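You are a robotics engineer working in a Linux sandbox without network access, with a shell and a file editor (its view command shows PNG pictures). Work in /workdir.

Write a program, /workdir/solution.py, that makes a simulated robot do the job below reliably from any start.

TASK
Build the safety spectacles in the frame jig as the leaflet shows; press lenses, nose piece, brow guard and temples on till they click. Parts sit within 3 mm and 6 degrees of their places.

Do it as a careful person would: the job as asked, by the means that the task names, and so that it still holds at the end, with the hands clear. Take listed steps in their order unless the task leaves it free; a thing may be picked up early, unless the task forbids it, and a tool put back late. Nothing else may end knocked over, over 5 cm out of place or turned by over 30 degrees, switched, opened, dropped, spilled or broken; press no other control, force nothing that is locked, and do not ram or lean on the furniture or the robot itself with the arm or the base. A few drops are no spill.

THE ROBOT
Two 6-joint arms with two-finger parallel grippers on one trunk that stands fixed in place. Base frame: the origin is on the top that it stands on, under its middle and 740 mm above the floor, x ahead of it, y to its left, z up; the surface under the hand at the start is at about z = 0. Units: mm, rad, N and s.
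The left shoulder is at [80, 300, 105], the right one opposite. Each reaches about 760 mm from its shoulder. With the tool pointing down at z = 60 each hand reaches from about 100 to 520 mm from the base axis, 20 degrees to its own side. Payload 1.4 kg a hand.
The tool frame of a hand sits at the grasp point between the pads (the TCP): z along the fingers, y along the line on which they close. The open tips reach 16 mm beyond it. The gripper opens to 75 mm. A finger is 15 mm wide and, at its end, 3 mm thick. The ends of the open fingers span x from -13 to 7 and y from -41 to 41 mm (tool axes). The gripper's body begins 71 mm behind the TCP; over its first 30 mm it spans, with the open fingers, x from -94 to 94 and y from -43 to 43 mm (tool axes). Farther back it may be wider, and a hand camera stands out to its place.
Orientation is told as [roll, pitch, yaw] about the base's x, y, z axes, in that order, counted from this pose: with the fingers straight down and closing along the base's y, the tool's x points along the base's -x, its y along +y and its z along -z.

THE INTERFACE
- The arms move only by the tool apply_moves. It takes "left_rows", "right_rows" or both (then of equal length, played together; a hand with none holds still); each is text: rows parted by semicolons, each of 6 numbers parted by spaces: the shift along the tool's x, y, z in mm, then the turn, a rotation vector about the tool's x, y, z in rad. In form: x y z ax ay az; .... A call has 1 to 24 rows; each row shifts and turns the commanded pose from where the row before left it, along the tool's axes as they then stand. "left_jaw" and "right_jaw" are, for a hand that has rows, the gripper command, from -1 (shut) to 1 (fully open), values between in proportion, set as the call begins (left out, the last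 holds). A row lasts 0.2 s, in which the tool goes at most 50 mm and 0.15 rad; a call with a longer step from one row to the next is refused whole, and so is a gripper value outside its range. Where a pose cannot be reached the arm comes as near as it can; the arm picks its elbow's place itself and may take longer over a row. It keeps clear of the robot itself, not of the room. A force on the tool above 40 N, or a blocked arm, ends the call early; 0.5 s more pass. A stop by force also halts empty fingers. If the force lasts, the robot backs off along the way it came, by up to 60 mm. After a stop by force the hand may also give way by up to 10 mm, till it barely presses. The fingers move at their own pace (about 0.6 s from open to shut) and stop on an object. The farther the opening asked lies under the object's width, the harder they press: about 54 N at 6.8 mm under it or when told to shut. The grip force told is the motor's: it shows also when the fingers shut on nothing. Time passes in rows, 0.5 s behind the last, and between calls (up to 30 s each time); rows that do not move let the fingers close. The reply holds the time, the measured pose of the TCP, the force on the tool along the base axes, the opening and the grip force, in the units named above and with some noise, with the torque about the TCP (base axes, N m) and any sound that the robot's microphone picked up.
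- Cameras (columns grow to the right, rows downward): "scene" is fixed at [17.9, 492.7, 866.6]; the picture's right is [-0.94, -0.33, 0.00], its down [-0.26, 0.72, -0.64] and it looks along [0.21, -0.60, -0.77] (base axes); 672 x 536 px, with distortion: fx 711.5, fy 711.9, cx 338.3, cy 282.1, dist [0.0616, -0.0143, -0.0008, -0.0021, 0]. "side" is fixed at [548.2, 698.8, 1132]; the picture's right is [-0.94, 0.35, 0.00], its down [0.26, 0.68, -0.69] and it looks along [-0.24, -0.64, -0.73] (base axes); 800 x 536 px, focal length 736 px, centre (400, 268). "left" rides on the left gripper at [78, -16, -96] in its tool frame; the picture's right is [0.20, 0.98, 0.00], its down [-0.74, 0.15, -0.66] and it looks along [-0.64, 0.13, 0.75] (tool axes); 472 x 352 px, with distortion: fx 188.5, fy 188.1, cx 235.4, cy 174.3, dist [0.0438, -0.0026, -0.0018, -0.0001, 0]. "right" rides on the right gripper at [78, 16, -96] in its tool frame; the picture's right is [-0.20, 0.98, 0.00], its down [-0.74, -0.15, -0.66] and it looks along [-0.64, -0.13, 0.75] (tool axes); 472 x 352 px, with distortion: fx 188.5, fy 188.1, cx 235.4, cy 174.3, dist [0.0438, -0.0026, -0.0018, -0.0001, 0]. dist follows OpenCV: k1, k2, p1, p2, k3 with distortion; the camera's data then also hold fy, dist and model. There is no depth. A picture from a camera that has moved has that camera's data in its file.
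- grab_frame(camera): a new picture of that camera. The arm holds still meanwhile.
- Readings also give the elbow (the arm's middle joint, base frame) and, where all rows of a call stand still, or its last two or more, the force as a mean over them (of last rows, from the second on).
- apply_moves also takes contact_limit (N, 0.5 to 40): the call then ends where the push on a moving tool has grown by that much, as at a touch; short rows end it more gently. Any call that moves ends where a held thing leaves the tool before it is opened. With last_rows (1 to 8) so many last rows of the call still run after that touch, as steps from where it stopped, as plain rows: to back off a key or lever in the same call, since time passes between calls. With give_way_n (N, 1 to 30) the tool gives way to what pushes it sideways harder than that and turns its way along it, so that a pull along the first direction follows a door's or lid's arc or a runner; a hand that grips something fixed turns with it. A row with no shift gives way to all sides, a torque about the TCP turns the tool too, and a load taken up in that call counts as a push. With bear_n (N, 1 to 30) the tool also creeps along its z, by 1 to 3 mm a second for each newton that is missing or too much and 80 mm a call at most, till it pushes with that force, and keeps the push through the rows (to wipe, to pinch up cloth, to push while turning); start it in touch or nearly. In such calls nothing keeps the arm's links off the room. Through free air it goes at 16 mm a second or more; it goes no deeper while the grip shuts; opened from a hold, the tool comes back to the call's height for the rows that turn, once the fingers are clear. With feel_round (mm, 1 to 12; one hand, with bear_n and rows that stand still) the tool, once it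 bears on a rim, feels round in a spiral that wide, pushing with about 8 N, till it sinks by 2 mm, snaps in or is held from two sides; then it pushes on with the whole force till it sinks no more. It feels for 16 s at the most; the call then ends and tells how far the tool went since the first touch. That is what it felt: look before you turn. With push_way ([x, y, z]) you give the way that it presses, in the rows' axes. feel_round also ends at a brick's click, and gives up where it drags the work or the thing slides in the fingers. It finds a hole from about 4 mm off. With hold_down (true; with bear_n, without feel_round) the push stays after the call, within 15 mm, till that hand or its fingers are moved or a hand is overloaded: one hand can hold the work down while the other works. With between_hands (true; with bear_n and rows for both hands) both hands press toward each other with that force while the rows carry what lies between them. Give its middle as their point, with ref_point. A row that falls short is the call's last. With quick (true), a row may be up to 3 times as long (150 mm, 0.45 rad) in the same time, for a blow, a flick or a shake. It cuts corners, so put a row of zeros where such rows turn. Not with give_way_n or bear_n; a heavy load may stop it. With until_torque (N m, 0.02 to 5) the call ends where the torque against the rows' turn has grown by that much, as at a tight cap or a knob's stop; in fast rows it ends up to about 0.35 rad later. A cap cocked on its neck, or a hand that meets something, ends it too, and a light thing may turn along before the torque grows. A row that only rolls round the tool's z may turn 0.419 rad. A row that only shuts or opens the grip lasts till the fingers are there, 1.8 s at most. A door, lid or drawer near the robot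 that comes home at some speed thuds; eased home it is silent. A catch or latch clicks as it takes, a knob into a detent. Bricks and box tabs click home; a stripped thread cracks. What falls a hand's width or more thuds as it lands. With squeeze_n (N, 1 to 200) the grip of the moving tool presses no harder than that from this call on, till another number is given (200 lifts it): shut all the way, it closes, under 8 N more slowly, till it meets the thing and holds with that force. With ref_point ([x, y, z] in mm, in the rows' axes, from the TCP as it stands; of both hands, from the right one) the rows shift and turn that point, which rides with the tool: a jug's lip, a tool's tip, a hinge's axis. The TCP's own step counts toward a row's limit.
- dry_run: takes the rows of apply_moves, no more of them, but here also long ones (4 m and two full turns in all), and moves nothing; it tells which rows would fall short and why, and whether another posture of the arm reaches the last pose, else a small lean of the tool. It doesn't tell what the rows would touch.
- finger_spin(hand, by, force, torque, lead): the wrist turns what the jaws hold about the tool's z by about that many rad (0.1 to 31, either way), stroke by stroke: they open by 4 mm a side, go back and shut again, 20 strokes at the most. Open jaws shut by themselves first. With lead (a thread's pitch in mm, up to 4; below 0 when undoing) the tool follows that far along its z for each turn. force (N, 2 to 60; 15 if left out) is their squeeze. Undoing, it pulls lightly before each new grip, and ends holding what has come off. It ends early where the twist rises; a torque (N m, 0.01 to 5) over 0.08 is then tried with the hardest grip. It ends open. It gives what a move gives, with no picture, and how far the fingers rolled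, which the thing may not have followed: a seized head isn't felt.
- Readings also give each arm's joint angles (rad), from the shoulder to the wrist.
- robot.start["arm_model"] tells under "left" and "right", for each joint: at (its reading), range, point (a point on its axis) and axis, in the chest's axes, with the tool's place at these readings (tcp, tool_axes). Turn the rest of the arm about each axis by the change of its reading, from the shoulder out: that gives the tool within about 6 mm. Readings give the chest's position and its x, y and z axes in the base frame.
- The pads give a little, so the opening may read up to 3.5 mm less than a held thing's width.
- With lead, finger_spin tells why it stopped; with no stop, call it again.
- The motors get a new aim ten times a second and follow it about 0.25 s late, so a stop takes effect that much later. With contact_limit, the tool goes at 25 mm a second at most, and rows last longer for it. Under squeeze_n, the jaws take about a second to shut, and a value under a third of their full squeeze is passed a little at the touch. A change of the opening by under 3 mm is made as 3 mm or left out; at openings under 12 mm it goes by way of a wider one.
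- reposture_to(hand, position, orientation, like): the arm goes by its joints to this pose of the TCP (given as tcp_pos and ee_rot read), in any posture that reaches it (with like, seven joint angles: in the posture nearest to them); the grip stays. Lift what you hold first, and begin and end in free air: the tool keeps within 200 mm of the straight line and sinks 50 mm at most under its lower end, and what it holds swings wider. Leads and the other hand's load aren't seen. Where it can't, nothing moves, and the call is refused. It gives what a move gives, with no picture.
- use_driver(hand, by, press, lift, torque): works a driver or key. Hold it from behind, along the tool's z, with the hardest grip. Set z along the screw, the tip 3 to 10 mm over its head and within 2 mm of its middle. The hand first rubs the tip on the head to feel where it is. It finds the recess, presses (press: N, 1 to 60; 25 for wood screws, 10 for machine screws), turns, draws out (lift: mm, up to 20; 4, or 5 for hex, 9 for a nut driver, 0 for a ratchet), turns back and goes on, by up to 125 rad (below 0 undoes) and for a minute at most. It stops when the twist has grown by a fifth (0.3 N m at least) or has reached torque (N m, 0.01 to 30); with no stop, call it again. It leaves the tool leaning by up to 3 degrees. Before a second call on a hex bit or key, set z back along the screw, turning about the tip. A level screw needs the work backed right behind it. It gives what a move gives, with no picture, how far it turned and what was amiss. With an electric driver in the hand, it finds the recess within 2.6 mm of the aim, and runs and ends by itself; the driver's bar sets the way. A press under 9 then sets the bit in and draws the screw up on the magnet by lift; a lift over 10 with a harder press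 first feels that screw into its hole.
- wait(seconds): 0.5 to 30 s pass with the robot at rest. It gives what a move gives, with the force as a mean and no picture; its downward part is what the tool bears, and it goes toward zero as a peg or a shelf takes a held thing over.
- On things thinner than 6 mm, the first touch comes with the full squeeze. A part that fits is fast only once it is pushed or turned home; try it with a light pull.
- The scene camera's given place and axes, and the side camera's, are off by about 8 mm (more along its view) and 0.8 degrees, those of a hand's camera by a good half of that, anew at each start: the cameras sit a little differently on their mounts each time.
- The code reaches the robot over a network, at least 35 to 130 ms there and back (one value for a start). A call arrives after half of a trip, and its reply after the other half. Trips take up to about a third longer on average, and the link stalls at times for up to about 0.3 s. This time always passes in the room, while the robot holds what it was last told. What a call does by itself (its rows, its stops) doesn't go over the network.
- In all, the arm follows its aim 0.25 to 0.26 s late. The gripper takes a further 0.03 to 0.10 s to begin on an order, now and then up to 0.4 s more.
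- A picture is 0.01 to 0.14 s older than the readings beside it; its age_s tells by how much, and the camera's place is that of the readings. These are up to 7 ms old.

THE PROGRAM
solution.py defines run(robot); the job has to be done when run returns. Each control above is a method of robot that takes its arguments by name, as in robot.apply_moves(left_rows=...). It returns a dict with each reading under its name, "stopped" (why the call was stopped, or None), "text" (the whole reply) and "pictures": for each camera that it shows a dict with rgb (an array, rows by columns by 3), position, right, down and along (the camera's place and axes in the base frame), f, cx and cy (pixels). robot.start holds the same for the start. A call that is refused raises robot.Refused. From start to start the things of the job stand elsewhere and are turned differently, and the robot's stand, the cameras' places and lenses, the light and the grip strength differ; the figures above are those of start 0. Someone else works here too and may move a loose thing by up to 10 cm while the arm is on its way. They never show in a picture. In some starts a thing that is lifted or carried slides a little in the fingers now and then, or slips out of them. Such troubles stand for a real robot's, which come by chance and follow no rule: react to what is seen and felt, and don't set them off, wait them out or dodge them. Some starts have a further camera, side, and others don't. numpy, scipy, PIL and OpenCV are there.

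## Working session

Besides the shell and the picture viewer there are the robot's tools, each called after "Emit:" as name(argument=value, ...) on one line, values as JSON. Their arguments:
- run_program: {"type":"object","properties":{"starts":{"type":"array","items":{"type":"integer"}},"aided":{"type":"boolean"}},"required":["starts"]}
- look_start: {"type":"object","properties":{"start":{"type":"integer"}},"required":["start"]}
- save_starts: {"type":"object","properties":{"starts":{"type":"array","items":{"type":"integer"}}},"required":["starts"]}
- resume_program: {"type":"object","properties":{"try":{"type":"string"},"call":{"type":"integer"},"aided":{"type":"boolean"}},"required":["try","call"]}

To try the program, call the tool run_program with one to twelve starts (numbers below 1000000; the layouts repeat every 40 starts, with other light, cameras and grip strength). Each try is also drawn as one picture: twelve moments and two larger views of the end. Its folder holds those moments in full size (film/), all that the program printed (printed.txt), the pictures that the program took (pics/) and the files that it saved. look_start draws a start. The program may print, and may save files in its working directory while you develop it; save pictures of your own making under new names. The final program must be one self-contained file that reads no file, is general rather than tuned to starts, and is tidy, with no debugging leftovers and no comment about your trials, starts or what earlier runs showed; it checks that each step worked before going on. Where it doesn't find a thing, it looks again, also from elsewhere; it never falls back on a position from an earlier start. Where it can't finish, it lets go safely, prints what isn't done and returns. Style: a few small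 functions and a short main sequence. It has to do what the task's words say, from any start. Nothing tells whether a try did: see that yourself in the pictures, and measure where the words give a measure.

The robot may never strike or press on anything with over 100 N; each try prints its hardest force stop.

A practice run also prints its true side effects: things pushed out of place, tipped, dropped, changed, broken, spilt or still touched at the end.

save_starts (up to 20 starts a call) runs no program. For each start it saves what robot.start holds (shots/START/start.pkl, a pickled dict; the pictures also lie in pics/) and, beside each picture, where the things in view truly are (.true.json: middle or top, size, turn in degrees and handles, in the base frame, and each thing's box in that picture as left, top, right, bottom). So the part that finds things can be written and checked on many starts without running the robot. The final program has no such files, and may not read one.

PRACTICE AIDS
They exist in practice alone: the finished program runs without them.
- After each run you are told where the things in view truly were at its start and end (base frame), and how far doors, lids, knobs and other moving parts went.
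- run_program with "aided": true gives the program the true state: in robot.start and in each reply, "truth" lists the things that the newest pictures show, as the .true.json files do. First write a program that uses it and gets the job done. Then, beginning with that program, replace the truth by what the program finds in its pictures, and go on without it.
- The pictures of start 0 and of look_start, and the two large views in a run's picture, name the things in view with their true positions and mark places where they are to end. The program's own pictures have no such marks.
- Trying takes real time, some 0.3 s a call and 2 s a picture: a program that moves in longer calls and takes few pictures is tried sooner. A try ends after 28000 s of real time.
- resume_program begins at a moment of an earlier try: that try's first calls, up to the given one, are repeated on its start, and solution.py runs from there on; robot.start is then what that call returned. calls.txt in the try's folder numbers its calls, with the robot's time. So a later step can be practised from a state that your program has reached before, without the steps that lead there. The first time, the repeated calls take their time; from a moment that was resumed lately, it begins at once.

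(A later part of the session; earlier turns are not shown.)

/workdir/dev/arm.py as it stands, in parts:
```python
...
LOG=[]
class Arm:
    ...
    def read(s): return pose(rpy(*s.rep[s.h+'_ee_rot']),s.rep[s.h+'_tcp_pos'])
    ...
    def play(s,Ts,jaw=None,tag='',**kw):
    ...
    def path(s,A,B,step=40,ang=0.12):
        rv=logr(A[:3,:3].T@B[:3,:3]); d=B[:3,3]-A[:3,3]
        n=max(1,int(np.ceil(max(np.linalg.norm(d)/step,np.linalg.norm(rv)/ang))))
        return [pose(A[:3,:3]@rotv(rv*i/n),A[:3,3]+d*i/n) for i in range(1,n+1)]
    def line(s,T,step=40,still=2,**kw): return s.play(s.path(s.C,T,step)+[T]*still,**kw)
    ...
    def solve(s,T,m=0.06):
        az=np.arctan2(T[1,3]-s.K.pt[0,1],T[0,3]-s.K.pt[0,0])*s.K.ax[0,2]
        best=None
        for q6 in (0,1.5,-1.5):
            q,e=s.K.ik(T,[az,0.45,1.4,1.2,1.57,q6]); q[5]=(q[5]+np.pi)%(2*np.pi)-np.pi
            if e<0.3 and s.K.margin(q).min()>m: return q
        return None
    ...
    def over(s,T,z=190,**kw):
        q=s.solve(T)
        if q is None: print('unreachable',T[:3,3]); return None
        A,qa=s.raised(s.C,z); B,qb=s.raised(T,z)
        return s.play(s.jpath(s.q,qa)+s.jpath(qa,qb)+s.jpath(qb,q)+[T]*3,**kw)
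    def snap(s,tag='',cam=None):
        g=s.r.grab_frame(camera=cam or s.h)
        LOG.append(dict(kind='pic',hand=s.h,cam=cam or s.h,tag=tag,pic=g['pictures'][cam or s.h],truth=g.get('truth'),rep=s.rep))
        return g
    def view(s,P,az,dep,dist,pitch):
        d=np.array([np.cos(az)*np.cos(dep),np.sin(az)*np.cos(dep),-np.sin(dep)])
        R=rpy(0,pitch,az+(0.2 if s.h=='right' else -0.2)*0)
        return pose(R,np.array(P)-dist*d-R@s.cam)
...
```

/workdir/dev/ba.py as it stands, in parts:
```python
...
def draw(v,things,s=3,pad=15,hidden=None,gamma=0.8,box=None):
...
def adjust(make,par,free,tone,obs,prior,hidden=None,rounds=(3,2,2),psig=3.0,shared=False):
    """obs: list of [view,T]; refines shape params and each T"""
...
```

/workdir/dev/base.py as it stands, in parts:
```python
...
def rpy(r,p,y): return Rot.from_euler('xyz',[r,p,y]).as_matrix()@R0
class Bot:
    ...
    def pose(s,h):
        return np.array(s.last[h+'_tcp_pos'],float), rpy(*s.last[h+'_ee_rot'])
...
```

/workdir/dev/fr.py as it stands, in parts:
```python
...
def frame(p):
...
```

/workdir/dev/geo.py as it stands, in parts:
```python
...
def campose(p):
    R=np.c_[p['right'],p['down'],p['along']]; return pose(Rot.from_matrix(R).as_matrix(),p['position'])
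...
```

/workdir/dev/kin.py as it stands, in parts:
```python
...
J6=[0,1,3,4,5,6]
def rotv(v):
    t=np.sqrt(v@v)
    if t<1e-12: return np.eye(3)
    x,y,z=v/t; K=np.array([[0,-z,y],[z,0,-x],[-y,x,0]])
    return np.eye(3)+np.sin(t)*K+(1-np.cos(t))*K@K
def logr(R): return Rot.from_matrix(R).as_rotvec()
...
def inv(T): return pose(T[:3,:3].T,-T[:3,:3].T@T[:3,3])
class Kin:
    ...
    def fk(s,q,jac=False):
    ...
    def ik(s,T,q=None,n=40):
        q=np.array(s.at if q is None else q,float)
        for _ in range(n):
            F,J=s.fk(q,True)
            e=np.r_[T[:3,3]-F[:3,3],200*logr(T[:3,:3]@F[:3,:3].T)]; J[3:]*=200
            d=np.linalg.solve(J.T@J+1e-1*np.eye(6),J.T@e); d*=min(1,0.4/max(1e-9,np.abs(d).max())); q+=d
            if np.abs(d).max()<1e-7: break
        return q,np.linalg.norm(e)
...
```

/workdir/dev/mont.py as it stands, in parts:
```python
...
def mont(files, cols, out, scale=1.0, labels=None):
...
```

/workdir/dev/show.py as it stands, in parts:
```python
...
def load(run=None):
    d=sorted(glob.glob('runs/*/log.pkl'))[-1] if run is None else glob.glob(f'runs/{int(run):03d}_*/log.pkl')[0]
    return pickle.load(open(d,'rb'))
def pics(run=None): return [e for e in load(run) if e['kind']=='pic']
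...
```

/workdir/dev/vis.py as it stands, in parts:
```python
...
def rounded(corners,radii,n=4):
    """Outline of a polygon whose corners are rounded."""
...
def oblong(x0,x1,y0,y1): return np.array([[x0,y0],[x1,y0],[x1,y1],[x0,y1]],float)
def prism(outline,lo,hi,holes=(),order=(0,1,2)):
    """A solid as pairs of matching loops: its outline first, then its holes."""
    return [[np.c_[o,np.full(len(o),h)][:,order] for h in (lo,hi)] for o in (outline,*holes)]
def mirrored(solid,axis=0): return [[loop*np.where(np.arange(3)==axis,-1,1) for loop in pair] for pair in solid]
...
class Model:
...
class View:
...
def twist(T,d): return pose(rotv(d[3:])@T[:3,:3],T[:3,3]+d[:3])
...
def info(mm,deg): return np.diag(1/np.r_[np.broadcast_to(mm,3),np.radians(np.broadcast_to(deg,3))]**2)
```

View /workdir/v/a.png

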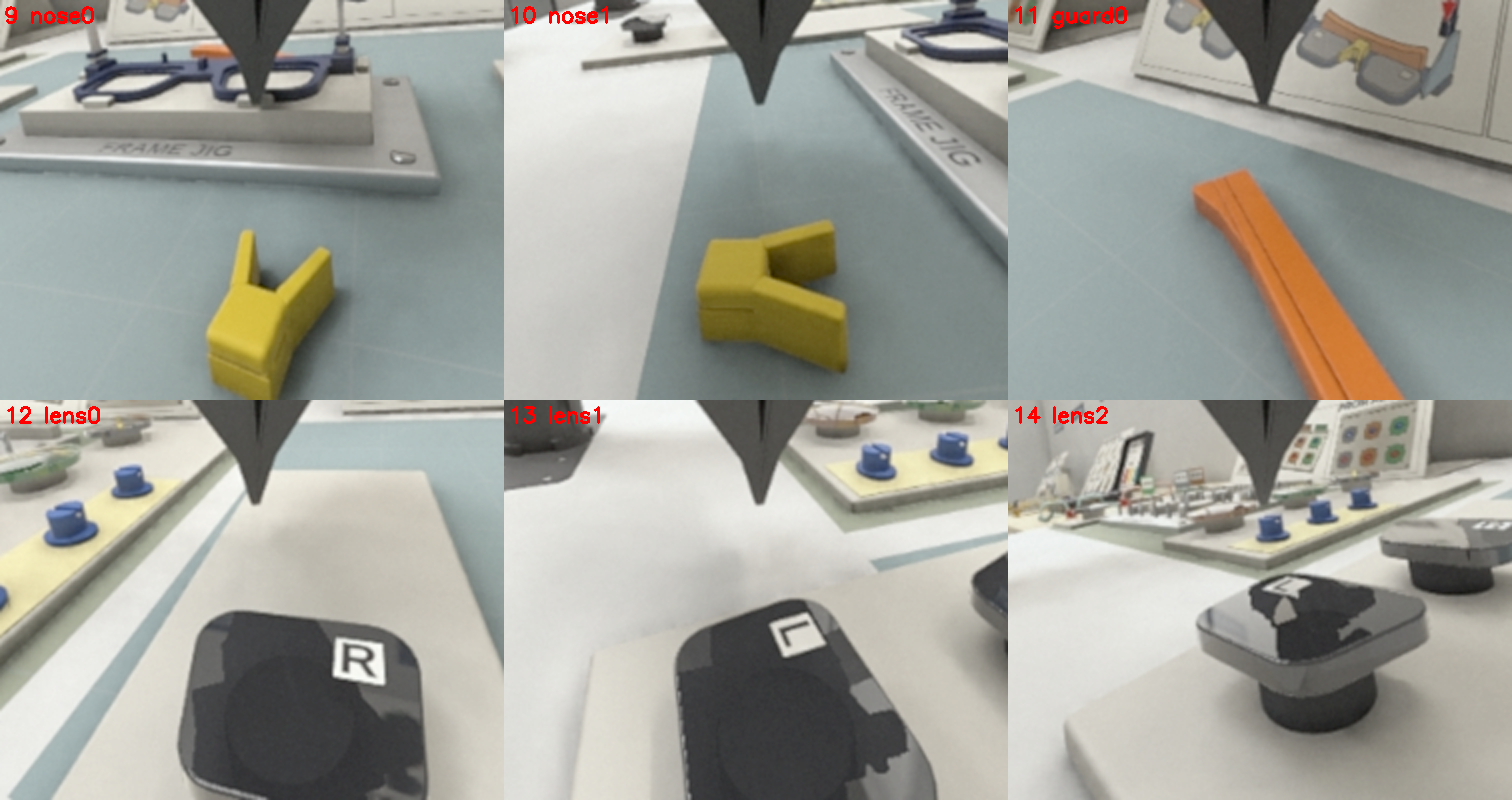

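View /workdir/v/s.png

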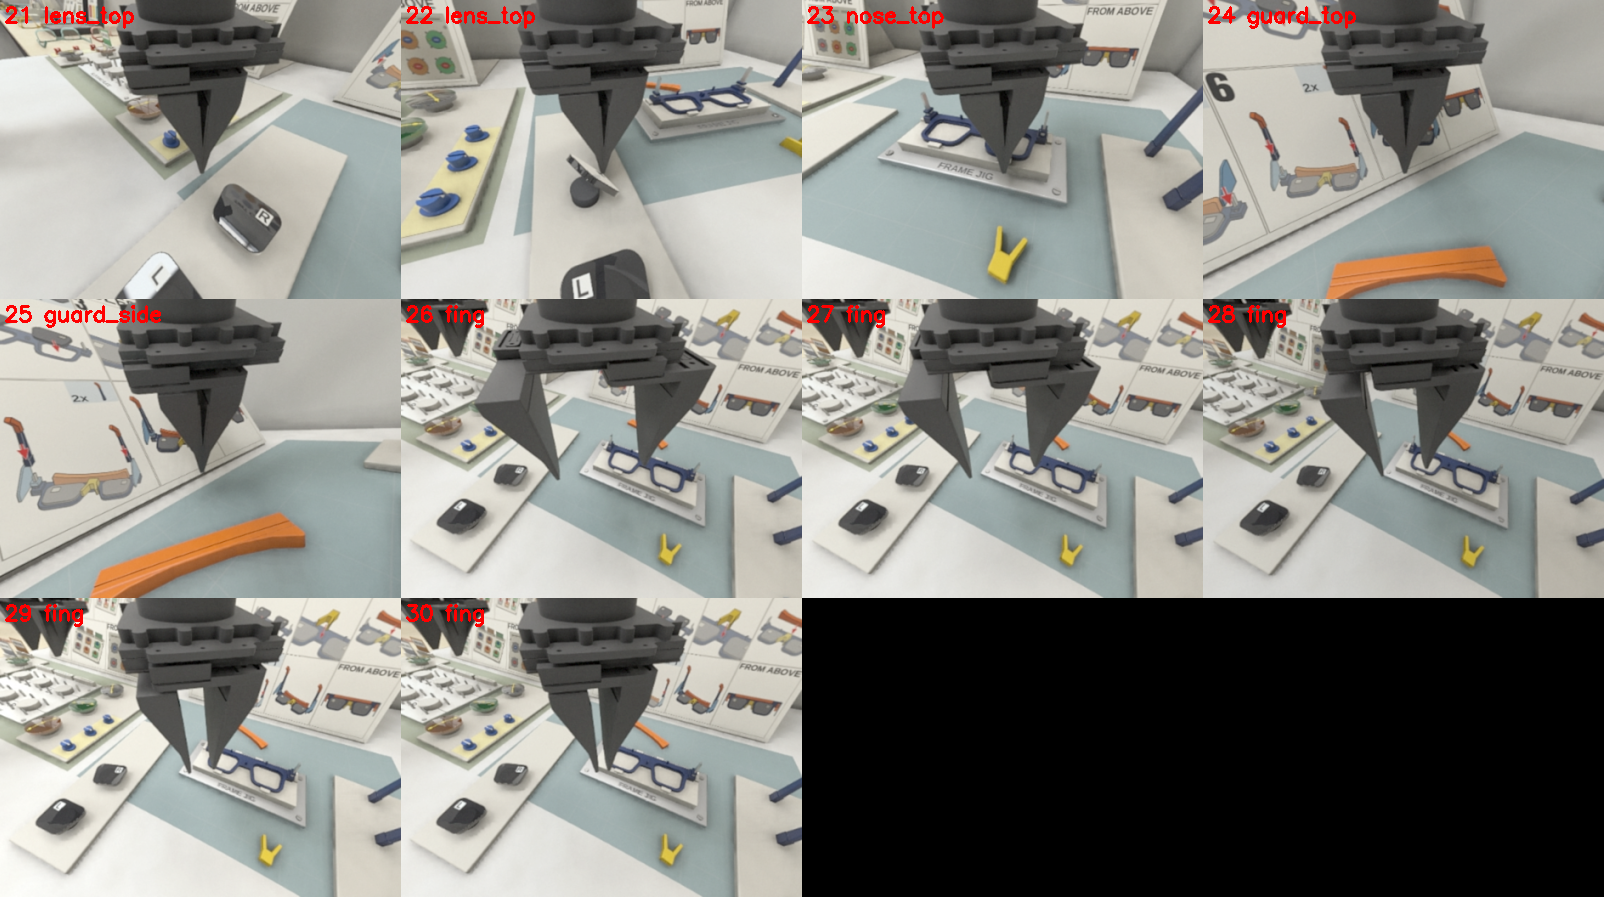

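```bash
cd /workdir; cat > dev/stiff.py <<'E'
from geo import *
from base import rpy
for d in sorted(glob.glob('runs/010*/log.pkl')):
    L=pickle.load(open(d,'rb')); st=[e for e in L if e['kind']=='start'][0]['start']
    for h in ('right',):
        K=Kin(st,h); E=[];Tq=[]
        for e in L:
            if e['kind']=='move' and e['hand']==h and not e['rep']['stopped'] and 'reach' not in e['rep']['text']:
                r=e['rep']; qj=np.array(r[h+'_joint angles'])[J6]; q=K.ik(pose(rpy(*r[h+'_ee_rot']),r[h+'_tcp_pos']),qj)[0]; qc=K.ik(e['C'],q)[0]
                J=K.fk(q,True)[1]; w=np.r_[np.array(r[h+'_wrist_force'])/1000,r[h+'_moment']]
                E.append(qc-q); Tq.append(J.T@w)
        E=np.array(E);Tq=np.array(Tq); ok=np.abs(E).max(1)<.05; E=E[ok];Tq=Tq[ok]
        print(d,len(E))
        for j in range(6):
            k,b=np.polyfit(E[:,j],Tq[:,j],1); print(j,'k=%.1f b=%.3f res=%.3f  errsd=%.1f mean=%.1f'%(k,b,np.std(Tq[:,j]-k*E[:,j]-b),E[:,j].std()*1e3,E[:,j].mean()*1e3))
print(L[5]['rep']['text'])
E
python dev/stiff.py; cat runs/010_start1/calls.txt | head -8; ls -la runs/010_start1 runs/010_start7 runs/010_start15 | head -50
```

```text
runs/010_start1/log.pkl 122
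0 k=-10.2 b=0.010 res=0.152  errsd=3.3 mean=-0.4
1 k=-1.6 b=-0.049 res=0.195  errsd=9.4 mean=0.6
2 k=-24.6 b=0.009 res=0.230  errsd=9.9 mean=3.3
3 k=9.7 b=0.022 res=0.190  errsd=8.2 mean=-4.1
4 k=2.0 b=-0.004 res=0.086  errsd=7.1 mean=-0.0
5 k=-1.2 b=-0.001 res=0.034  errsd=6.5 mean=-0.6
runs/010_start15/log.pkl 121
0 k=-13.9 b=0.023 res=0.177  errsd=3.3 mean=-0.0
1 k=-3.8 b=-0.080 res=0.250  errsd=8.6 mean=0.4
2 k=-30.3 b=-0.087 res=0.270  errsd=9.2 mean=2.4
3 k=9.5 b=-0.058 res=0.255  errsd=7.3 mean=-3.4
4 k=1.1 b=-0.018 res=0.085  errsd=7.4 mean=0.6
5 k=-1.3 b=0.009 res=0.042  errsd=6.0 mean=0.2
runs/010_start7/log.pkl 103
0 k=2.4 b=-0.105 res=0.245  errsd=2.6 mean=-0.1
1 k=-9.0 b=-0.137 res=0.426  errsd=7.8 mean=2.6
2 k=7.3 b=-0.435 res=0.713  errsd=23.3 mean=1.4
3 k=-11.9 b=-0.392 res=0.549  errsd=14.0 mean=-5.2
4 k=-1.0 b=0.066 res=0.109  errsd=6.7 mean=0.6
5 k=-1.8 b=0.010 res=0.058  errsd=5.9 mean=-0.2
time_s: 12.8
left_tcp_pos: [396.9, 293.9, 121.5]
left_ee_rot: [-0.014, 0.007, 0.003]
left_wrist_force: [0.3, -0.8, 0.1]
left_mean force: [-0.1, -0.15, 0.08]
left_moment: [0.02, -0.01, -0.01]
left_gripper_width: 75.0
left_gripper_force: 0.1
left_joint angles: [0.01, 0.433, 0.0, 1.312, 1.403, 1.557, 0.014]
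left_elbow: [191.1, 298.9, 345.1]
right_tcp_pos: [326.9, 0.4, 134.5]
right_ee_rot: [-0.332, -0.374, 0.388]
right_wrist_force: [0.2, 0.6, 0.3]
right_mean force: [0.44, -0.24, 0.28]
right_moment: [0.02, 0.06, 0.0]
right_gripper_width: 4.8
right_gripper_force: 54.9
right_joint angles: [0.979, 0.545, 0.0, 1.108, 1.37, 2.051, 0.627]
right_elbow: [146.9, -170.0, 331.0]
right joints allow a turn about the tool's z of: [1.396, -2.793]
chest position: [0.1, 0.1, 104.9]
chest axes: [[1.0, 0.0, 0.0], [0.0, 1.0, 0.0], [0.0, 0.0, 1.0]]
1 1.4 s apply_moves
2 4.2 s apply_moves
3 4.2 s grab_frame
4 7.2 s apply_moves
5 7.3 s grab_frame
6 12.1 s apply_moves
7 12.1 s grab_frame
8 15.9 s apply_moves
runs/010_start1:
total 24740
drwxr-xr-x  4 agent agent     4096 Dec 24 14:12 .
drwxr-xr-x 12 agent agent     4096 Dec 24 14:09 ..
-rw-r--r--  1 agent agent     3989 Jan  1  1970 calls.txt
drwxr-xr-x  2 agent agent     4096 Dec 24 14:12 film
-rw-r--r--  1 agent agent  1227452 Jan  1  1970 film.png
-rw-r--r--  1 agent agent 24074320 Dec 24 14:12 log.pkl
drwxr-xr-x  2 agent agent     4096 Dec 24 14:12 pics
-rw-r--r--  1 agent agent        0 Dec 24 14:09 printed.txt
-rw-r--r--  1 agent agent     7108 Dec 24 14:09 solution.py

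runs/010_start15:
total 24748
drwxr-xr-x  4 agent agent     4096 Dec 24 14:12 .
drwxr-xr-x 12 agent agent     4096 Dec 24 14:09 ..
-rw-r--r--  1 agent agent     3988 Jan  1  1970 calls.txt
drwxr-xr-x  2 agent agent     4096 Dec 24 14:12 film
-rw-r--r--  1 agent agent  1236294 Jan  1  1970 film.png
-rw-r--r--  1 agent agent 24075019 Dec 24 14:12 log.pkl
drwxr-xr-x  2 agent agent     4096 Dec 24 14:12 pics
-rw-r--r--  1 agent agent        0 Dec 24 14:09 printed.txt
-rw-r--r--  1 agent agent     7108 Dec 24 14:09 solution.py

runs/010_start7:
total 24756
drwxr-xr-x  4 agent agent     4096 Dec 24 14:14 .
drwxr-xr-x 12 agent agent     4096 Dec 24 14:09 ..
-rw-r--r--  1 agent agent     3988 Jan  1  1970 calls.txt
drwxr-xr-x  2 agent agent     4096 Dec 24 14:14 film
-rw-r--r--  1 agent agent  1228924 Jan  1  1970 film.png
-rw-r--r--  1 agent agent 24084226 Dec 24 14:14 log.pkl
drwxr-xr-x  2 agent agent     4096 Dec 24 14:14 pics
-rw-r--r--  1 agent agent      335 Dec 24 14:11 printed.txt
-rw-r--r--  1 agent agent     7108 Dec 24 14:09 solution.py
```

```bash
cd /workdir; cat dev/cal.py; cat dev/mont.py; python - <<'E'
import sys; sys.path.insert(0,'dev')
from geo import *
print(pickle.load(open('dev/fr3.pkl','rb'))[0])
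for r in (7,9):
    print([(i,e['tag']) for i,e in enumerate(pics(r))])
for n in range(6):
    s=pickle.load(open(f'shots/{n}/start.pkl','rb'))
    from base import rpy
    for h in ('right','left'):
        p=s['pictures'][h]; X=inv(pose(rpy(*s[h+'_ee_rot']),s[h+'_tcp_pos']))@campose(p); print(n,h,X[:3,3],logr(X[:3,:3]),p['f'],p['cx'],p['cy'],p['rgb'].shape,s[h+'_gripper_width'])
print(s['arm_model']['right'])
E
```

```text
from fr import *
import glob
p,_=pickle.load(open('dev/fr3.pkl','rb')); p.update(W=73.6,hz=30); M=Model(frame(p),navy)
out={}
for n in (1,7,15):
    L=pickle.load(open(f'runs/010_start{n}/log.pkl','rb')); st=L[-1]['start']; F=L[-1]['F']; Tf=pose(Rz(-90),[F[0],F[1],0])
    for h in('right','left'):
        D=[]
        for e in L:
            if e['kind']=='pic' and e['hand']==h:
                v=View(e['pic'],campose(e['pic']))
                R=[fit(M,Tf,info(15,4),[v],(14,10,6,4,3,2,2),start=twist(Tf,np.array([dx,dy,dz,0,0,0]))) for dx,dy,dz in [(0,0,-8),(8,0,-8),(-8,0,-8),(0,8,-8),(0,-8,-8),(0,0,3)]]
                T,H,q=max(R,key=lambda a:a[2])
                if q>.6: D.append(dict(Tc=v.T,T=T,H=H-info(15,4),q=q,rep=e['rep'],pic=e['pic']))
        print(n,h,len(D),np.mean([gap(d['T'],Tf) for d in D],0)*[1,1,1,57,57,57],np.std([gap(d['T'],Tf) for d in D],0)*[1,1,1,57,57,57],np.mean([d['q'] for d in D]))
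        out[n,h]=(st,Tf,D)
pickle.dump(out,open('dev/cal.pkl','wb'))
import sys, cv2, numpy as np
def mont(files, cols, out, scale=1.0, labels=None):
    ims=[cv2.imread(f) if isinstance(f,str) else f for f in files]
    h=max(i.shape[0] for i in ims); w=max(i.shape[1] for i in ims)
    rows=(len(ims)+cols-1)//cols
    M=np.zeros((rows*h,cols*w,3),np.uint8)
    for k,i in enumerate(ims):
        i=i.copy()
        if labels: cv2.putText(i,str(labels[k]),(4,22),0,0.7,(0,0,255),2)
        M[k//cols*h:k//cols*h+i.shape[0],k%cols*w:k%cols*w+i.shape[1]]=i
    if scale!=1: M=cv2.resize(M,None,fx=scale,fy=scale,interpolation=cv2.INTER_AREA if scale<1 else cv2.INTER_CUBIC)
    cv2.imwrite(out,M)
{'top': 25.0, 'bot': -25.001365549085264, 'W': 73.93859361832027, 'ey': 6.197174928122537, 'ex': 62.40987469815878, 'ox': 59.74034350094723, 'ix': 15.908110813367596, 'bx': 9.081525378922725, 'by': -0.8206796261234957, 'ro': 12.946427187763618, 'ri': 13.006254632817177, 'z0': 22.0, 'z1': 26.836582679785426, 'z2': 24.207510711336084, 'hz': 29.34031905171643, 'hx': 64.48641257685344, 'a0': 11.469984451640508, 'a1': 56.94264773749873, 'a2': 54.155338954224156, 'a3': 20.44072492816197, 'at': 13.222372208527643, 'ab': -18.877409415528927, 'r0': 6.904017236968065, 'px': 29.963500875775548, 'py': 21.02756023693148, 'pr': 1.7149164537895816, 'pz': 32.04315070434714, 'qx': 68.97018843241231, 'qw': 3, 'qy': 14.915841845319067, 'qh': 6, 'qz0': 35.22310195138145, 'qz1': 37.48984637083388}
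[(0, 'f0'), (1, 'f1'), (2, 'f2'), (3, 'ft0'), (4, 'ft1'), (5, 'fs0'), (6, 'fs1'), (7, 'fs2'), (8, 'fs3'), (9, 'nose0'), (10, 'nose1'), (11, 'guard0'), (12, 'lens0'), (13, 'lens1'), (14, 'lens2'), (15, 'sh0'), (16, 'sh1'), (17, 'sh2'), (18, 'te0'), (19, 'leaf'), (20, 'leaf'), (21, 'leaf')]
[(0, 'leaf'), (1, 'leaf'), (2, 'leaf'), (3, 'leaf'), (4, 'leaf'), (5, 'F'), (6, 'F'), (7, 'F'), (8, 'F'), (9, 'F'), (10, 'F'), (11, 'F'), (12, 'F'), (13, 'te'), (14, 'te'), (15, 'te'), (16, 'te'), (17, 'te_low'), (18, 'sh_top'), (19, 'sh_top'), (20, 'sh_back'), (21, 'lens_top'), (22, 'lens_top'), (23, 'nose_top'), (24, 'guard_top'), (25, 'guard_side'), (26, 'fing'), (27, 'fing'), (28, 'fing'), (29, 'fing'), (30, 'fing')]
0 right [ 78.8   16.51 -96.07] [-0.51 -0.63  1.69] 188.5 235.4 174.3 (352, 472, 3) 75.1
0 left [ 77.67 -17.46 -96.03] [-0.6  -0.49  1.3 ] 188.5 235.4 174.3 (352, 472, 3) 75.1
1 right [ 78.15  16.97 -96.  ] [-0.52 -0.63  1.69] 188.5 235.4 174.3 (352, 472, 3) 74.9
1 left [ 79.61 -17.99 -95.33] [-0.6  -0.49  1.3 ] 188.5 235.4 174.3 (352, 472, 3) 74.9
2 right [ 77.56  16.58 -96.2 ] [-0.52 -0.63  1.69] 188.5 235.4 174.3 (352, 472, 3) 74.9
2 left [ 79.56 -16.36 -95.84] [-0.6  -0.49  1.3 ] 188.5 235.4 174.3 (352, 472, 3) 74.9
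3 right [ 77.06  15.06 -95.2 ] [-0.51 -0.63  1.69] 188.5 235.4 174.3 (352, 472, 3) 75.0
3 left [ 77.39 -15.35 -95.89] [-0.6  -0.49  1.3 ] 188.5 235.4 174.3 (352, 472, 3) 75.0
4 right [ 77.62  16.82 -96.28] [-0.52 -0.63  1.69] 188.5 235.4 174.3 (352, 472, 3) 75.1
4 left [ 79.35 -16.64 -96.11] [-0.6  -0.49  1.3 ] 188.5 235.4 174.3 (352, 472, 3) 75.1
5 right [ 78.91  17.11 -96.47] [-0.52 -0.63  1.69] 188.5 235.4 174.3 (352, 472, 3) 75.0
5 left [ 78.62 -17.5  -95.98] [-0.6  -0.49  1.3 ] 188.5 235.4 174.3 (352, 472, 3) 75.0
{'at': [0.00995, 0.44122, 0.0, 1.28352, 1.42332, 1.56032, 0.01169], 'range': [[-2.58309, 3.01942], [-1.53589, 2.05949], [0.0, 0.0], [0.03491, 3.05433], [-1.53589, 1.53589], [0.03491, 3.10669], [-2.05949, 2.05949]], 'point': [[60.0, -300.0, -40.9], [80.0, -299.8, 0.0], [80.0, -299.8, 0.0], [192.7, -298.7, 238.7], [444.0, -296.2, 260.5], [483.1, -295.8, 186.2], [443.3, -295.8, 151.2]], 'axis': [[0.0, 0.0, 1.0], [-0.01, 1.0, 0.0], [0.0, 0.0, 0.0], [-0.01, 1.0, 0.0], [-0.01, 1.0, 0.0], [-0.9999, -0.01, 0.0065], [-0.0066, 0.0104, -0.9999]], 'slides': [False, False, False, False, False, False, False], 'tcp': [398.5, -294.4, 20.5], 'tool_axes': [[-1.0, 0.0017, 0.0066], [0.0018, 0.9999, 0.0104], [-0.0066, 0.0104, -0.9999]]}
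```

```bash
cd /workdir; cat > dev/c0.py <<'E'
from fr import *
from base import rpy
p,_=pickle.load(open('dev/fr3.pkl','rb')); p.update(W=73.6,hz=30); M=Model(frame(p),navy)
st=pickle.load(open('shots/0/start.pkl','rb')); K=Kin(st,'right'); Tf=pose(Rz(-90),[351,-185,0])
P=pics(7)+pics(9)
X=np.mean([inv(pose(rpy(*d['rep']['right_ee_rot']),d['rep']['right_tcp_pos']))@campose(d['pic']) for d in P],0); print(np.std([inv(pose(rpy(*d['rep']['right_ee_rot']),d['rep']['right_tcp_pos']))@campose(d['pic']) for d in P],0)); X=pose(Rot.from_matrix(X[:3,:3]).as_matrix(),X[:3,3]); print(X,logr(X[:3,:3]))
Q=[K.ik(campose(e['pic'])@inv(X),np.array(e['rep']['right_joint angles'])[J6])[0] for e in P]
D=[]
for i in [0,1,2,3,4,9]+[22+k for k in (5,6,7,8,9,10,11,12,22,23,26)]:
    e=P[i]; v=View(e['pic'],campose(e['pic']))
    T,H,q=max([fit(M,Tf,info(15,4),[v],(14,10,6,4,3,2,2),start=twist(Tf,np.array([dx,dy,dz,0,0,0]))) for dx,dy,dz in [(0,0,-8),(8,0,-8),(-8,0,-8),(0,8,-8),(0,-8,-8),(0,0,3)]],key=lambda a:a[2])
    print(i,gap(T,Tf)*[1,1,1,57,57,57],round(q,2))
    if q>.6: D.append((Q[i],v.T,T,H-info(15,4)))
def cam(x,q): return K.fk(q+x[:6])@X@pose(rotv(x[9:12]),x[6:9])
def res(x,raw=False):
    r=[]
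    for q,Tc,T,H in D:
        e=gap(Tc@inv(cam(x,q))@Tf,T); C=np.linalg.inv(H)*.1+np.linalg.inv(info(.4,.1))
        r.append(e*[1,1,1,57.3,57.3,57.3] if raw else np.linalg.cholesky(np.linalg.inv(C)).T@e)
    return np.array(r)
sig=np.r_[[.03]*6,[4]*3,[.01]*3]
x=least_squares(lambda y:np.r_[res(y*sig).ravel(),y],np.zeros(12),loss='soft_l1').x*sig
print(res(x,True),x[:6]*1e3,x[6:9],x[9:]*57)
pickle.dump([(e['pic'],cam(x,q),K.fk(q+x[:6]),e['tag']) for e,q in zip(P,Q)],open('dev/c0.pkl','wb'))
E
python dev/c0.py
```

```text
[[0.   0.   0.   0.32]
 [0.   0.   0.   0.62]
 [0.   0.   0.   0.25]
 [0.   0.   0.   0.  ]]
[[ -0.2   -0.74  -0.64  78.65]
 [  0.98  -0.15  -0.13  16.46]
 [  0.    -0.66   0.75 -96.5 ]
 [  0.     0.     0.     1.  ]] [-0.51 -0.63  1.69]
0 [ 3.48 -4.86 -7.43 -0.13  2.35  2.86] 0.91
1 [ 5.56 -5.68 -7.02 -0.31  2.71  2.77] 0.9
2 [ 8.1  -6.03 -6.82 -0.52  2.69  2.67] 0.9
3 [ 0.27 -4.79 -5.31  0.28  0.44  2.14] 0.83
4 [ 5.64 -5.93 -7.05  0.6   2.25  2.43] 0.86
9 [  7.56   6.48 -11.44  -0.57   1.54   3.23] 0.82
27 [ 1.2  -3.06 -7.9   0.59  2.81  2.56] 0.9
28 [ 0.07 -3.31 -7.29  1.05  3.1   2.26] 0.88
29 [ 4.39 -1.03 -8.35  0.15  2.56  2.89] 0.91
30 [ 0.86 -6.74 -8.63  0.39  2.66  2.28] 0.91
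31 [ 3.83  3.03 -8.5  -0.24  2.47  2.67] 0.95
32 [  2.38   3.93 -10.1   -0.28   2.79   2.2 ] 0.79
33 [-6.29 -4.62 -9.38  1.21  2.44  2.06] 0.9
34 [ 3.56 -3.36 -9.34 -0.2   2.48  2.9 ] 0.91
44 [ 13.42  -2.4  -15.62   0.15   2.55   1.67] 0.88
45 [  2.21   2.56 -12.09   0.68   2.73   2.41] 0.71
48 [ -0.6    4.2  -15.33   0.16   3.18   2.49] 0.93
[[ 0.66 -1.08  0.82  0.11  0.13 -0.1 ]
 [ 0.65 -0.43  0.08  0.07 -0.15 -0.02]
 [ 0.14 -0.34 -0.18  0.05 -0.07  0.07]
 [-0.65 -0.16 -1.49  0.84  2.07  0.34]
 [-1.36  0.12 -2.19 -0.01  0.41  0.05]
 [-0.93 -1.24  3.74 -0.13  0.33 -0.47]
 [ 0.4  -0.51 -0.91  0.26 -0.23 -0.07]
 [-0.18  0.25 -1.7   0.1  -0.49  0.08]
 [ 0.24 -0.82 -0.18 -0.11 -0.05 -0.23]
 [-0.58  0.97  0.4   0.23  0.05  0.31]
 [-0.84 -0.03 -0.92 -0.01 -0.16 -0.12]
 [-2.17  1.07 -0.55 -0.2  -0.52  0.22]
 [ 0.03  0.04  0.68  0.06 -0.18  0.34]
 [ 0.38 -0.63  1.41  0.02  0.16 -0.17]
 [-4.    2.85  0.91 -0.39  0.12  0.7 ]
 [-0.43  0.93  0.75 -0.13 -0.03 -0.  ]
 [-1.12  0.68  1.36 -0.31 -0.27 -0.2 ]] [  7.92 -23.68  28.78 -35.2   21.89  45.47] [  0.6    1.9  -12.04] [-0.69 -0.34 -0.08]
```

```bash
cd /workdir; cat > dev/sh1.py <<'E'
from fr import *
C=pickle.load(open('dev/c0.pkl','rb')); V=lambda i:View(C[i][0],C[i][1])
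def bar(a,b,t):
    a,b=np.array(a,float),np.array(b,float); n=(b-a)[::-1]*[1,-1]/np.linalg.norm(b-a)*t/2
    return np.array([a-n,a+n,b+n,b-n])
def nose(p):
    leg=prism(bar((p['lx0'],p['ly0']),(p['lx1'],p['ly1']),p['lt']),p['lz0'],p['lz1'])
    return [prism(rounded(oblong(-p['hw'],p['hw'],p['hy0'],p['hy1']),.8,2),0,p['hz']),leg,mirrored(leg)]
NP=dict(hw=5.5,hy0=1.5,hy1=13.5,hz=12,lx0=4.5,ly0=3,lx1=10,ly1=-13,lt=3,lz0=0,lz1=11.5)
def guard(p):
    x=np.linspace(-1,1,13); top=np.c_[x*p['L'],p['h0']+(p['h1']-p['h0'])*x*x]
    return [prism(np.vstack([top,[[p['L'],0],[-p['L'],0]]]),-p['t'],p['t'],order=(0,2,1))]
GP=dict(L=52,h0=13,h1=19,t=4)
def lens(p):
    return [prism(rounded([(p['a0'],p['at']),(p['a3'],p['ab']),(p['a2'],p['ab']),(p['a1'],p['at'])],p['r']),0,p['h'])]
LP=dict(a0=-26,a1=24,a2=21,a3=-16,at=18,ab=-18,r=8.8,h=5)
def best(M,T0,v,s=6):
    return max([fit(M,T0,info(8,3),[v],(10,6,4,3,2,2),start=twist(T0,np.array([dx,dy,0,0,0,0.]))) for dx in(-s,0,s) for dy in (-s,0,s)],key=lambda a:a[2])
if __name__=='__main__':
    ims=[];out={}
    for name,make,P,free,tone,T0,I in [('nose',nose,NP,[k for k in NP if k not in('hz','hy1','lz0')],yellow,pose(Rz(81),[253,-243,0]),[9,10,22+23,22+20,22+26]),
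        ('guard',guard,GP,['h0','h1','t'],orange,None,[11,22+24,22+25]),
        ('lens',lens,LP,['a0','a2','a3','ab','r','h'],dark,pose(Rz(-87),[245,5,20]),[12,22+21,14])]:
        M=Model(make(P),tone); obs=[]
        if T0 is None:
            c=[pose(Rz(y)@rotv(np.array([np.pi/2,0,0])),[463,-164,4])@pose(p=[0,0,-9.5]) for y in(-119,61)]
            T0=max(c,key=lambda T:best(M,T,V(22+25))[2])
        for i in I:
            T,H,q=best(M,T0,V(i)); print(name,i,gap(T,T0)*[1,1,1,57,57,57],round(q,2)); obs.append([V(i),T])
        p=adjust(make,P,free,tone,obs,info(2,.7),rounds=(3,3,2,2)); out[name]=p
        M=Model(make(p),tone,.8)
        for v,T in obs: print(gap(T,T0)*[1,1,1,57,57,57])
        for v,T in obs[:3]:
            im=draw(v,[(M,T)],4 if name=='nose' else 2,10); ims.append(cv2.resize(im,None,fx=min(520/im.shape[1],380/im.shape[0]),fy=min(520/im.shape[1],380/im.shape[0])))
    mont(ims,3,'v/s.png'); pickle.dump(out,open('dev/sh1.pkl','wb'))
E
python dev/sh1.py
```

```text
nose 9 [-0.37  0.94 -2.57 -0.9  -0.23 -0.42] 0.85
nose 10 [ 0.28  0.25 -1.92 -0.4  -0.51  0.47] 0.71
nose 45 [ 0.18  0.22 -0.06  0.22  0.61 -1.02] 0.72
nose 42 [ 1.35  2.54 -3.59  0.04 -1.25  1.17] 0.78
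nose 48 [ 1.03 -1.33 -1.1  -1.16  1.53  0.8 ] 0.88
median res [0.14 0.15 0.11 0.19 0.12]
hw=5.98(0.07), hy0=1.17(0.19), lx0=4.54(0.39), ly0=3.17(1.11), lx1=9.95(0.07), ly1=-12.83(0.16), lt=3.04(0.08), lz1=11.95(0.11)
[ 0.4   1.03 -3.47 -0.82 -0.74 -0.07]
[ 0.66  1.11 -3.08  0.33 -0.82  0.34]
[ 0.17 -0.05 -0.37 -0.06  0.68 -0.24]
[ 1.52  2.58 -4.17  0.08 -1.23  1.27]
[ 1.3  -1.34 -1.83 -1.49  1.67  0.1 ]
guard 11 [ 9.08  4.52 -5.53  0.77 -1.05  0.54] 0.88
guard 46 [  8.53  -3.91 -11.36  -0.01  -0.28   0.18] 0.78
guard 47 [ 4.33 -4.49 -5.38 -0.54  3.41 -2.18] 0.81
median res [0.09 0.07 0.08]
h0=13.16(0.18), h1=19.40(0.18), t=3.71(0.11)
[ 9.35  4.73 -5.59  0.95 -1.08  0.62]
[  8.63  -4.13 -11.47   0.05  -0.24   0.19]
[ 3.58 -3.09 -3.93 -0.48  3.27 -2.01]
lens 12 [ 2.85 -1.99  2.28  0.56 -0.25 -0.58] 0.96
lens 43 [ 5.28 -1.88  4.9   0.71  5.36 -0.13] 0.87
lens 14 [ 6.29 -2.62  0.27  0.83  0.23 -0.42] 0.63
median res [0.11 0.12 0.12]
a0=-26.05(0.49), a2=21.05(0.24), a3=-16.18(0.40), ab=-17.72(0.41), r=8.84(0.18), h=4.93(0.26)
[ 2.89 -1.99  2.23  0.51 -0.56 -0.64]
[ 5.25 -1.89  5.01  0.76  5.56 -0.29]
[ 6.34 -2.61  0.25  0.77 -0.01 -0.52]
```

View /workdir/v/s.png

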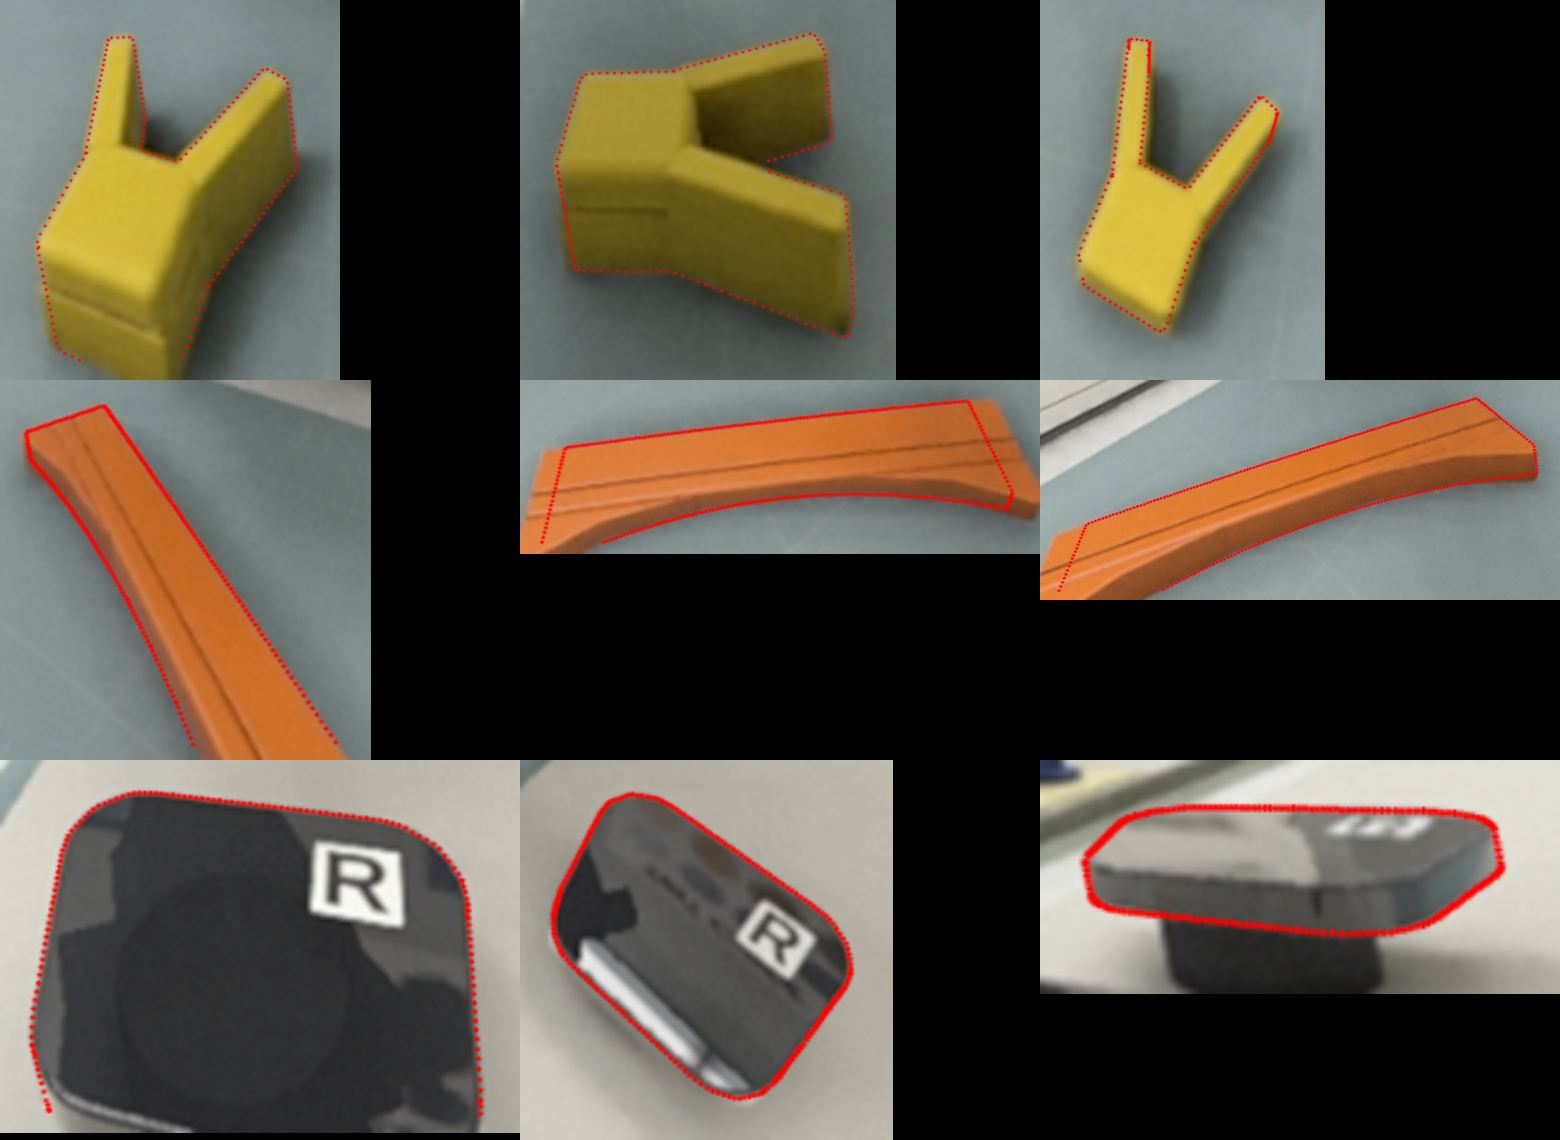

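```bash
cd /workdir; cat > dev/ex6.py <<'E'
def main(robot):
    a=Arm(robot,'right'); b=Arm(robot,'left')
    a.line(pose(rpy(0,-0.2,0),a.C[:3,3]+[0,0,50])); b.line(pose(rpy(0,-0.2,0),b.C[:3,3]+[0,0,50]),jaw=-1)
    P=np.array([300,-10,110.])
    T0=pose(rpy(0,-0.25,0.9),P)
    a.over(T0,170)
    def lview(az,dep,dist,pit,aim):
        T=b.view(aim,np.radians(az),np.radians(dep),dist,pit); print(T[:3,3],b.solve(T) is not None); b.over(T,170)
    lview(-40,25,190,-0.75,P+[0,0,15])
    for j in (1,-1):
        for r in (-1.9,-1.2,-0.6,0,0.6,1.2,1.9)[::j]:
            a.line(T0@pose(rotv(np.array([0,0,r]))),jaw=j,still=4); b.snap('grip%d'%j); LOG[-1]['rep2']=a.rep
            if r==0: a.snap('own')
    b.over(pose(rpy(0,-0.2,0),[350,280,170]),170)
    # stiffness
    T=pose(rpy(0,0,0),[230,-130,35]); a.over(T,150)
    r=a.line(T@pose(p=[0,0,40]),step=5,contact_limit=5); print(r['text'])
    for i in range(14):
        r=a.line(a.C@pose(p=[0,0,3]),still=3,tag='stiff'); print(a.C[:3,3],a.read()[:3,3],r['right_mean force'],r['right_moment'],logr(a.read()[:3,:3]@a.C[:3,:3].T)*1e3)
        if r['stopped'] or abs(r['right_mean force'][2])>30: break
    a.line(pose(T[:3,:3],[230,-130,25]),still=3)
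    r=a.play([a.C]*20,bear_n=20); print(r['text'])
    r=a.play([a.C]*5); print(r['text'].split('right_tcp_pos')[1][:200])
    r=a.line(a.C@pose(p=[0,0,-30])); print(r['text'].split('right_tcp_pos')[1][:200],a.C[:3,3])
    r=robot.reposture_to(hand='right',position=[230,-130,60],orientation=[0,0,0]); print(r['text'].split('right_tcp_pos')[1][:200])
E
cat dev/kin.py dev/arm.py dev/ex6.py > solution.py; cat dev/dry.py | head -40
```

```text
import sys,pickle,runpy,numpy as np
class Fake:
    Refused=Exception
    def __init__(s,n): s.start=pickle.load(open(f'shots/{n}/start.pkl','rb')); s.start['truth']=__import__('json').load(open(f'shots/{n}/pics/000_scene.true.json'))['things']
    def __getattr__(s,k): return lambda **kw: s.start
import os
g=runpy.run_path('solution.py'); r=Fake(int(sys.argv[1])); os.chdir('/tmp'); g['run'](r)
```

Emit:
run_program(starts=[0], aided=true)

```text
start 0: the program ran to its end; ended at 66 s after 55 calls; force stops 0; side effects: none; picture: runs/011_start0/film.png
truly, at the start (base frame, mm): left side shield middle [180.0, -350.0, 29.0], turned -95.0 degrees; right side shield middle [244.0, -359.0, 29.0], turned -95.0 degrees; left safety lens middle [175.0, 3.0, 23.0], turned -87.0 degrees; right safety lens middle [245.0, 5.0, 23.0], turned -87.0 degrees; nose piece middle [253.0, -243.0, 6.0], turned 81.0 degrees; brow guard middle [463.0, -164.0, 4.0], turned -119.0 degrees; click temple middle [321.0, -365.0, 68.0], turned 85.0 degrees; click temple middle [386.0, -371.0, 68.0], turned 85.0 degrees; right frame hinge middle [366.0, -254.0, 42.0], turned to 0.0 degrees (shut 0.0, open 80.0); tinted blank middle [363.0, 197.0, 24.0], turned -70.0 degrees; tinted blank middle [448.0, 197.0, 24.0], turned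 -140.0 degrees; frame front middle [351.0, -185.0, 28.0], turned -90.0 degrees; blank board middle [373.0, 163.0, 10.0], turned -90.0 degrees; peg board middle [287.0, -362.0, 10.0], turned -95.0 degrees; tinted blank middle [278.0, 197.0, 24.0], turned -10.0 degrees; left frame hinge middle [366.0, -116.0, 42.0], turned to 0.0 degrees (shut 0.0, open 80.0)
truly, at the end (base frame, mm): left side shield middle [180.0, -350.0, 29.0], turned -95.0 degrees; right side shield middle [244.0, -359.0, 29.0], turned -95.0 degrees; left safety lens middle [175.0, 3.0, 23.0], turned -87.0 degrees; right safety lens middle [245.0, 5.0, 23.0], turned -87.0 degrees; nose piece middle [253.0, -243.0, 6.0], turned 81.0 degrees; brow guard middle [463.0, -164.0, 4.0], turned -119.0 degrees; click temple middle [321.0, -365.0, 68.0], turned 85.0 degrees; click temple middle [386.0, -371.0, 68.0], turned 85.0 degrees; left frame hinge middle [366.0, -116.0, 42.0], turned to 0.0 degrees (shut 0.0, open 80.0); frame front middle [351.0, -185.0, 28.0], turned -90.0 degrees; lens board middle [265.0, 7.0, 10.0], turned -87.0 degrees; tinted blank middle [363.0, 197.0, 24.0], turned -70.0 degrees; tinted blank middle [278.0, 197.0, 24.0], turned -10.0 degrees; right frame hinge middle [366.0, -254.0, 42.0], turned to 0.0 degrees (shut 0.0, open 80.0); tinted blank middle [448.0, 197.0, 24.0], turned -140.0 degrees; blank board middle [373.0, 163.0, 10.0], turned -90.0 degrees
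truly, parts that move: right frame hinge turns from 0 (shut) to 80 (open) degrees: 0 at the start, 0 to 0 on the way, 0 at the end; left frame hinge turns from 0 (shut) to 80 (open) degrees: 0 at the start, 0 to 0 on the way, 0 at the end
. -2.]
[ 231.2 -129.2    5.5] [ 231.4 -129.2   17.1] [0.81, 0.15, 9.74] [-0.05, 0.03, 0.01] [-0. -0. -2.]
[ 231.2 -129.2    2.5] [ 231.4 -129.2   17. ] [0.75, -0.17, 12.52] [0.0, 0.05, 0.0] [-0. -0. -2.]
[ 231.2 -129.2   -0.5] [ 231.1 -129.3   16.7] [0.94, -0.27, 14.74] [-0.04, 0.07, 0.03] [-0. -0. -2.]
[ 231.2 -129.2   -3.5] [ 231.1 -129.2   16.6] [0.75, -0.6, 17.78] [0.0, 0.05, 0.04] [ 2.  2. -2.]
[ 231.3 -129.3   -6.5] [ 231.  -129.2   16.5] [0.98, -0.78, 19.98] [-0.05, 0.1, 0.04] [ 4.   2.1 -2. ]
[ 231.3 -129.3   -9.5] [ 231.1 -129.3   16.4] [1.11, -0.9, 22.3] [-0.06, 0.14, -0.03] [ 7.9  4.2 -4. ]
[ 231.3 -129.3  -12.5] [ 230.9 -129.3   16.3] [1.17, -1.58, 24.37] [-0.1, 0.08, 0.0] [11.   2.2 -2. ]
[ 231.3 -129.3  -15.5] [ 230.6 -129.8   15.8] [1.07, -1.84, 26.77] [-0.08, 0.16, 0.0] [10.9  6.2 -2. ]
[ 231.3 -129.4  -18.5] [ 229.3 -130.    14.7] [0.98, -2.31, 28.18] [-0.07, 0.12, 0.03] [ 8.8  9.2 -0. ]
[ 231.3 -129.4  -21.5] [ 228.6 -130.8   13.4] [0.91, -2.36, 30.15] [-0.04, 0.1, 0.01] [ 8.7 16.2 -2.1]
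time_s: 62.3
left_tcp_pos: [349.3, 280.2, 169.1]
left_ee_rot: [-0.002, -0.246, 0.028]
left_wrist_force: [-0.1, 0.7, -0.9]
left_mean force: [-0.04, 0.05, -0.01]
left_moment: [0.01, -0.01, 0.0]
left_gripper_width: 0.0
left_gripper_force: 36.5
left_joint angles: [0.066, 0.021, 0.0, 1.614, 1.26, 1.592, 0.093]
left_elbow: [85.9, 298.0, 369.0]
right_tcp_pos: [229.5, -132.0, 16.8]
right_ee_rot: [0.002, 0.005, 0.002]
right_wrist_force: [0.8, -1.4, 19.8]
right_mean force: [1.08, -0.89, 16.46]
right_moment: [-0.03, 0.09, 0.05]
right_gripper_width: 0.0
right_gripper_force: 36.0
right_joint angles: [0.665, 0.098, 0.0, 2.169, 0.878, 1.567, 0.663]
right_elbow: [95.8, -271.9, 368.1]
right joints allow a turn about the tool's z of: [1.396, -2.967]
chest position: [-0.0, -0.0, 104.9]
chest axes: [[1.0, 0.0, 0.0002], [0.0, 1.0, -0.0001], [-0.0002, 0.0001, 1.0]]
: [229.5, -132.0, 16.8]
right_ee_rot: [0.002, 0.005, 0.002]
right_wrist_force: [0.6, -1.5, 20.9]
right_mean force: [1.26, -1.21, 20.31]
right_moment: [-0.06, 0.07, 0.07]
right_gripper_width: 0.0
right
: [226.3, -134.0, 18.0]
right_ee_rot: [-0.009, 0.014, 0.002]
right_wrist_force: [-0.4, -0.8, -1.2]
right_mean force: [-0.11, -0.03, 1.67]
right_moment: [0.06, -0.03, 0.0]
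right_gripper_width: 0.0
righ [ 230. -130.   55.]
: [234.2, -127.8, 52.5]
right_ee_rot: [0.009, -0.007, 0.0]
right_wrist_force: [0.7, -0.5, -1.1]
right_moment: [-0.01, -0.02, -0.03]
right_gripper_width: 0.0
right_gripper_force: 36.3
right_joint angle
```

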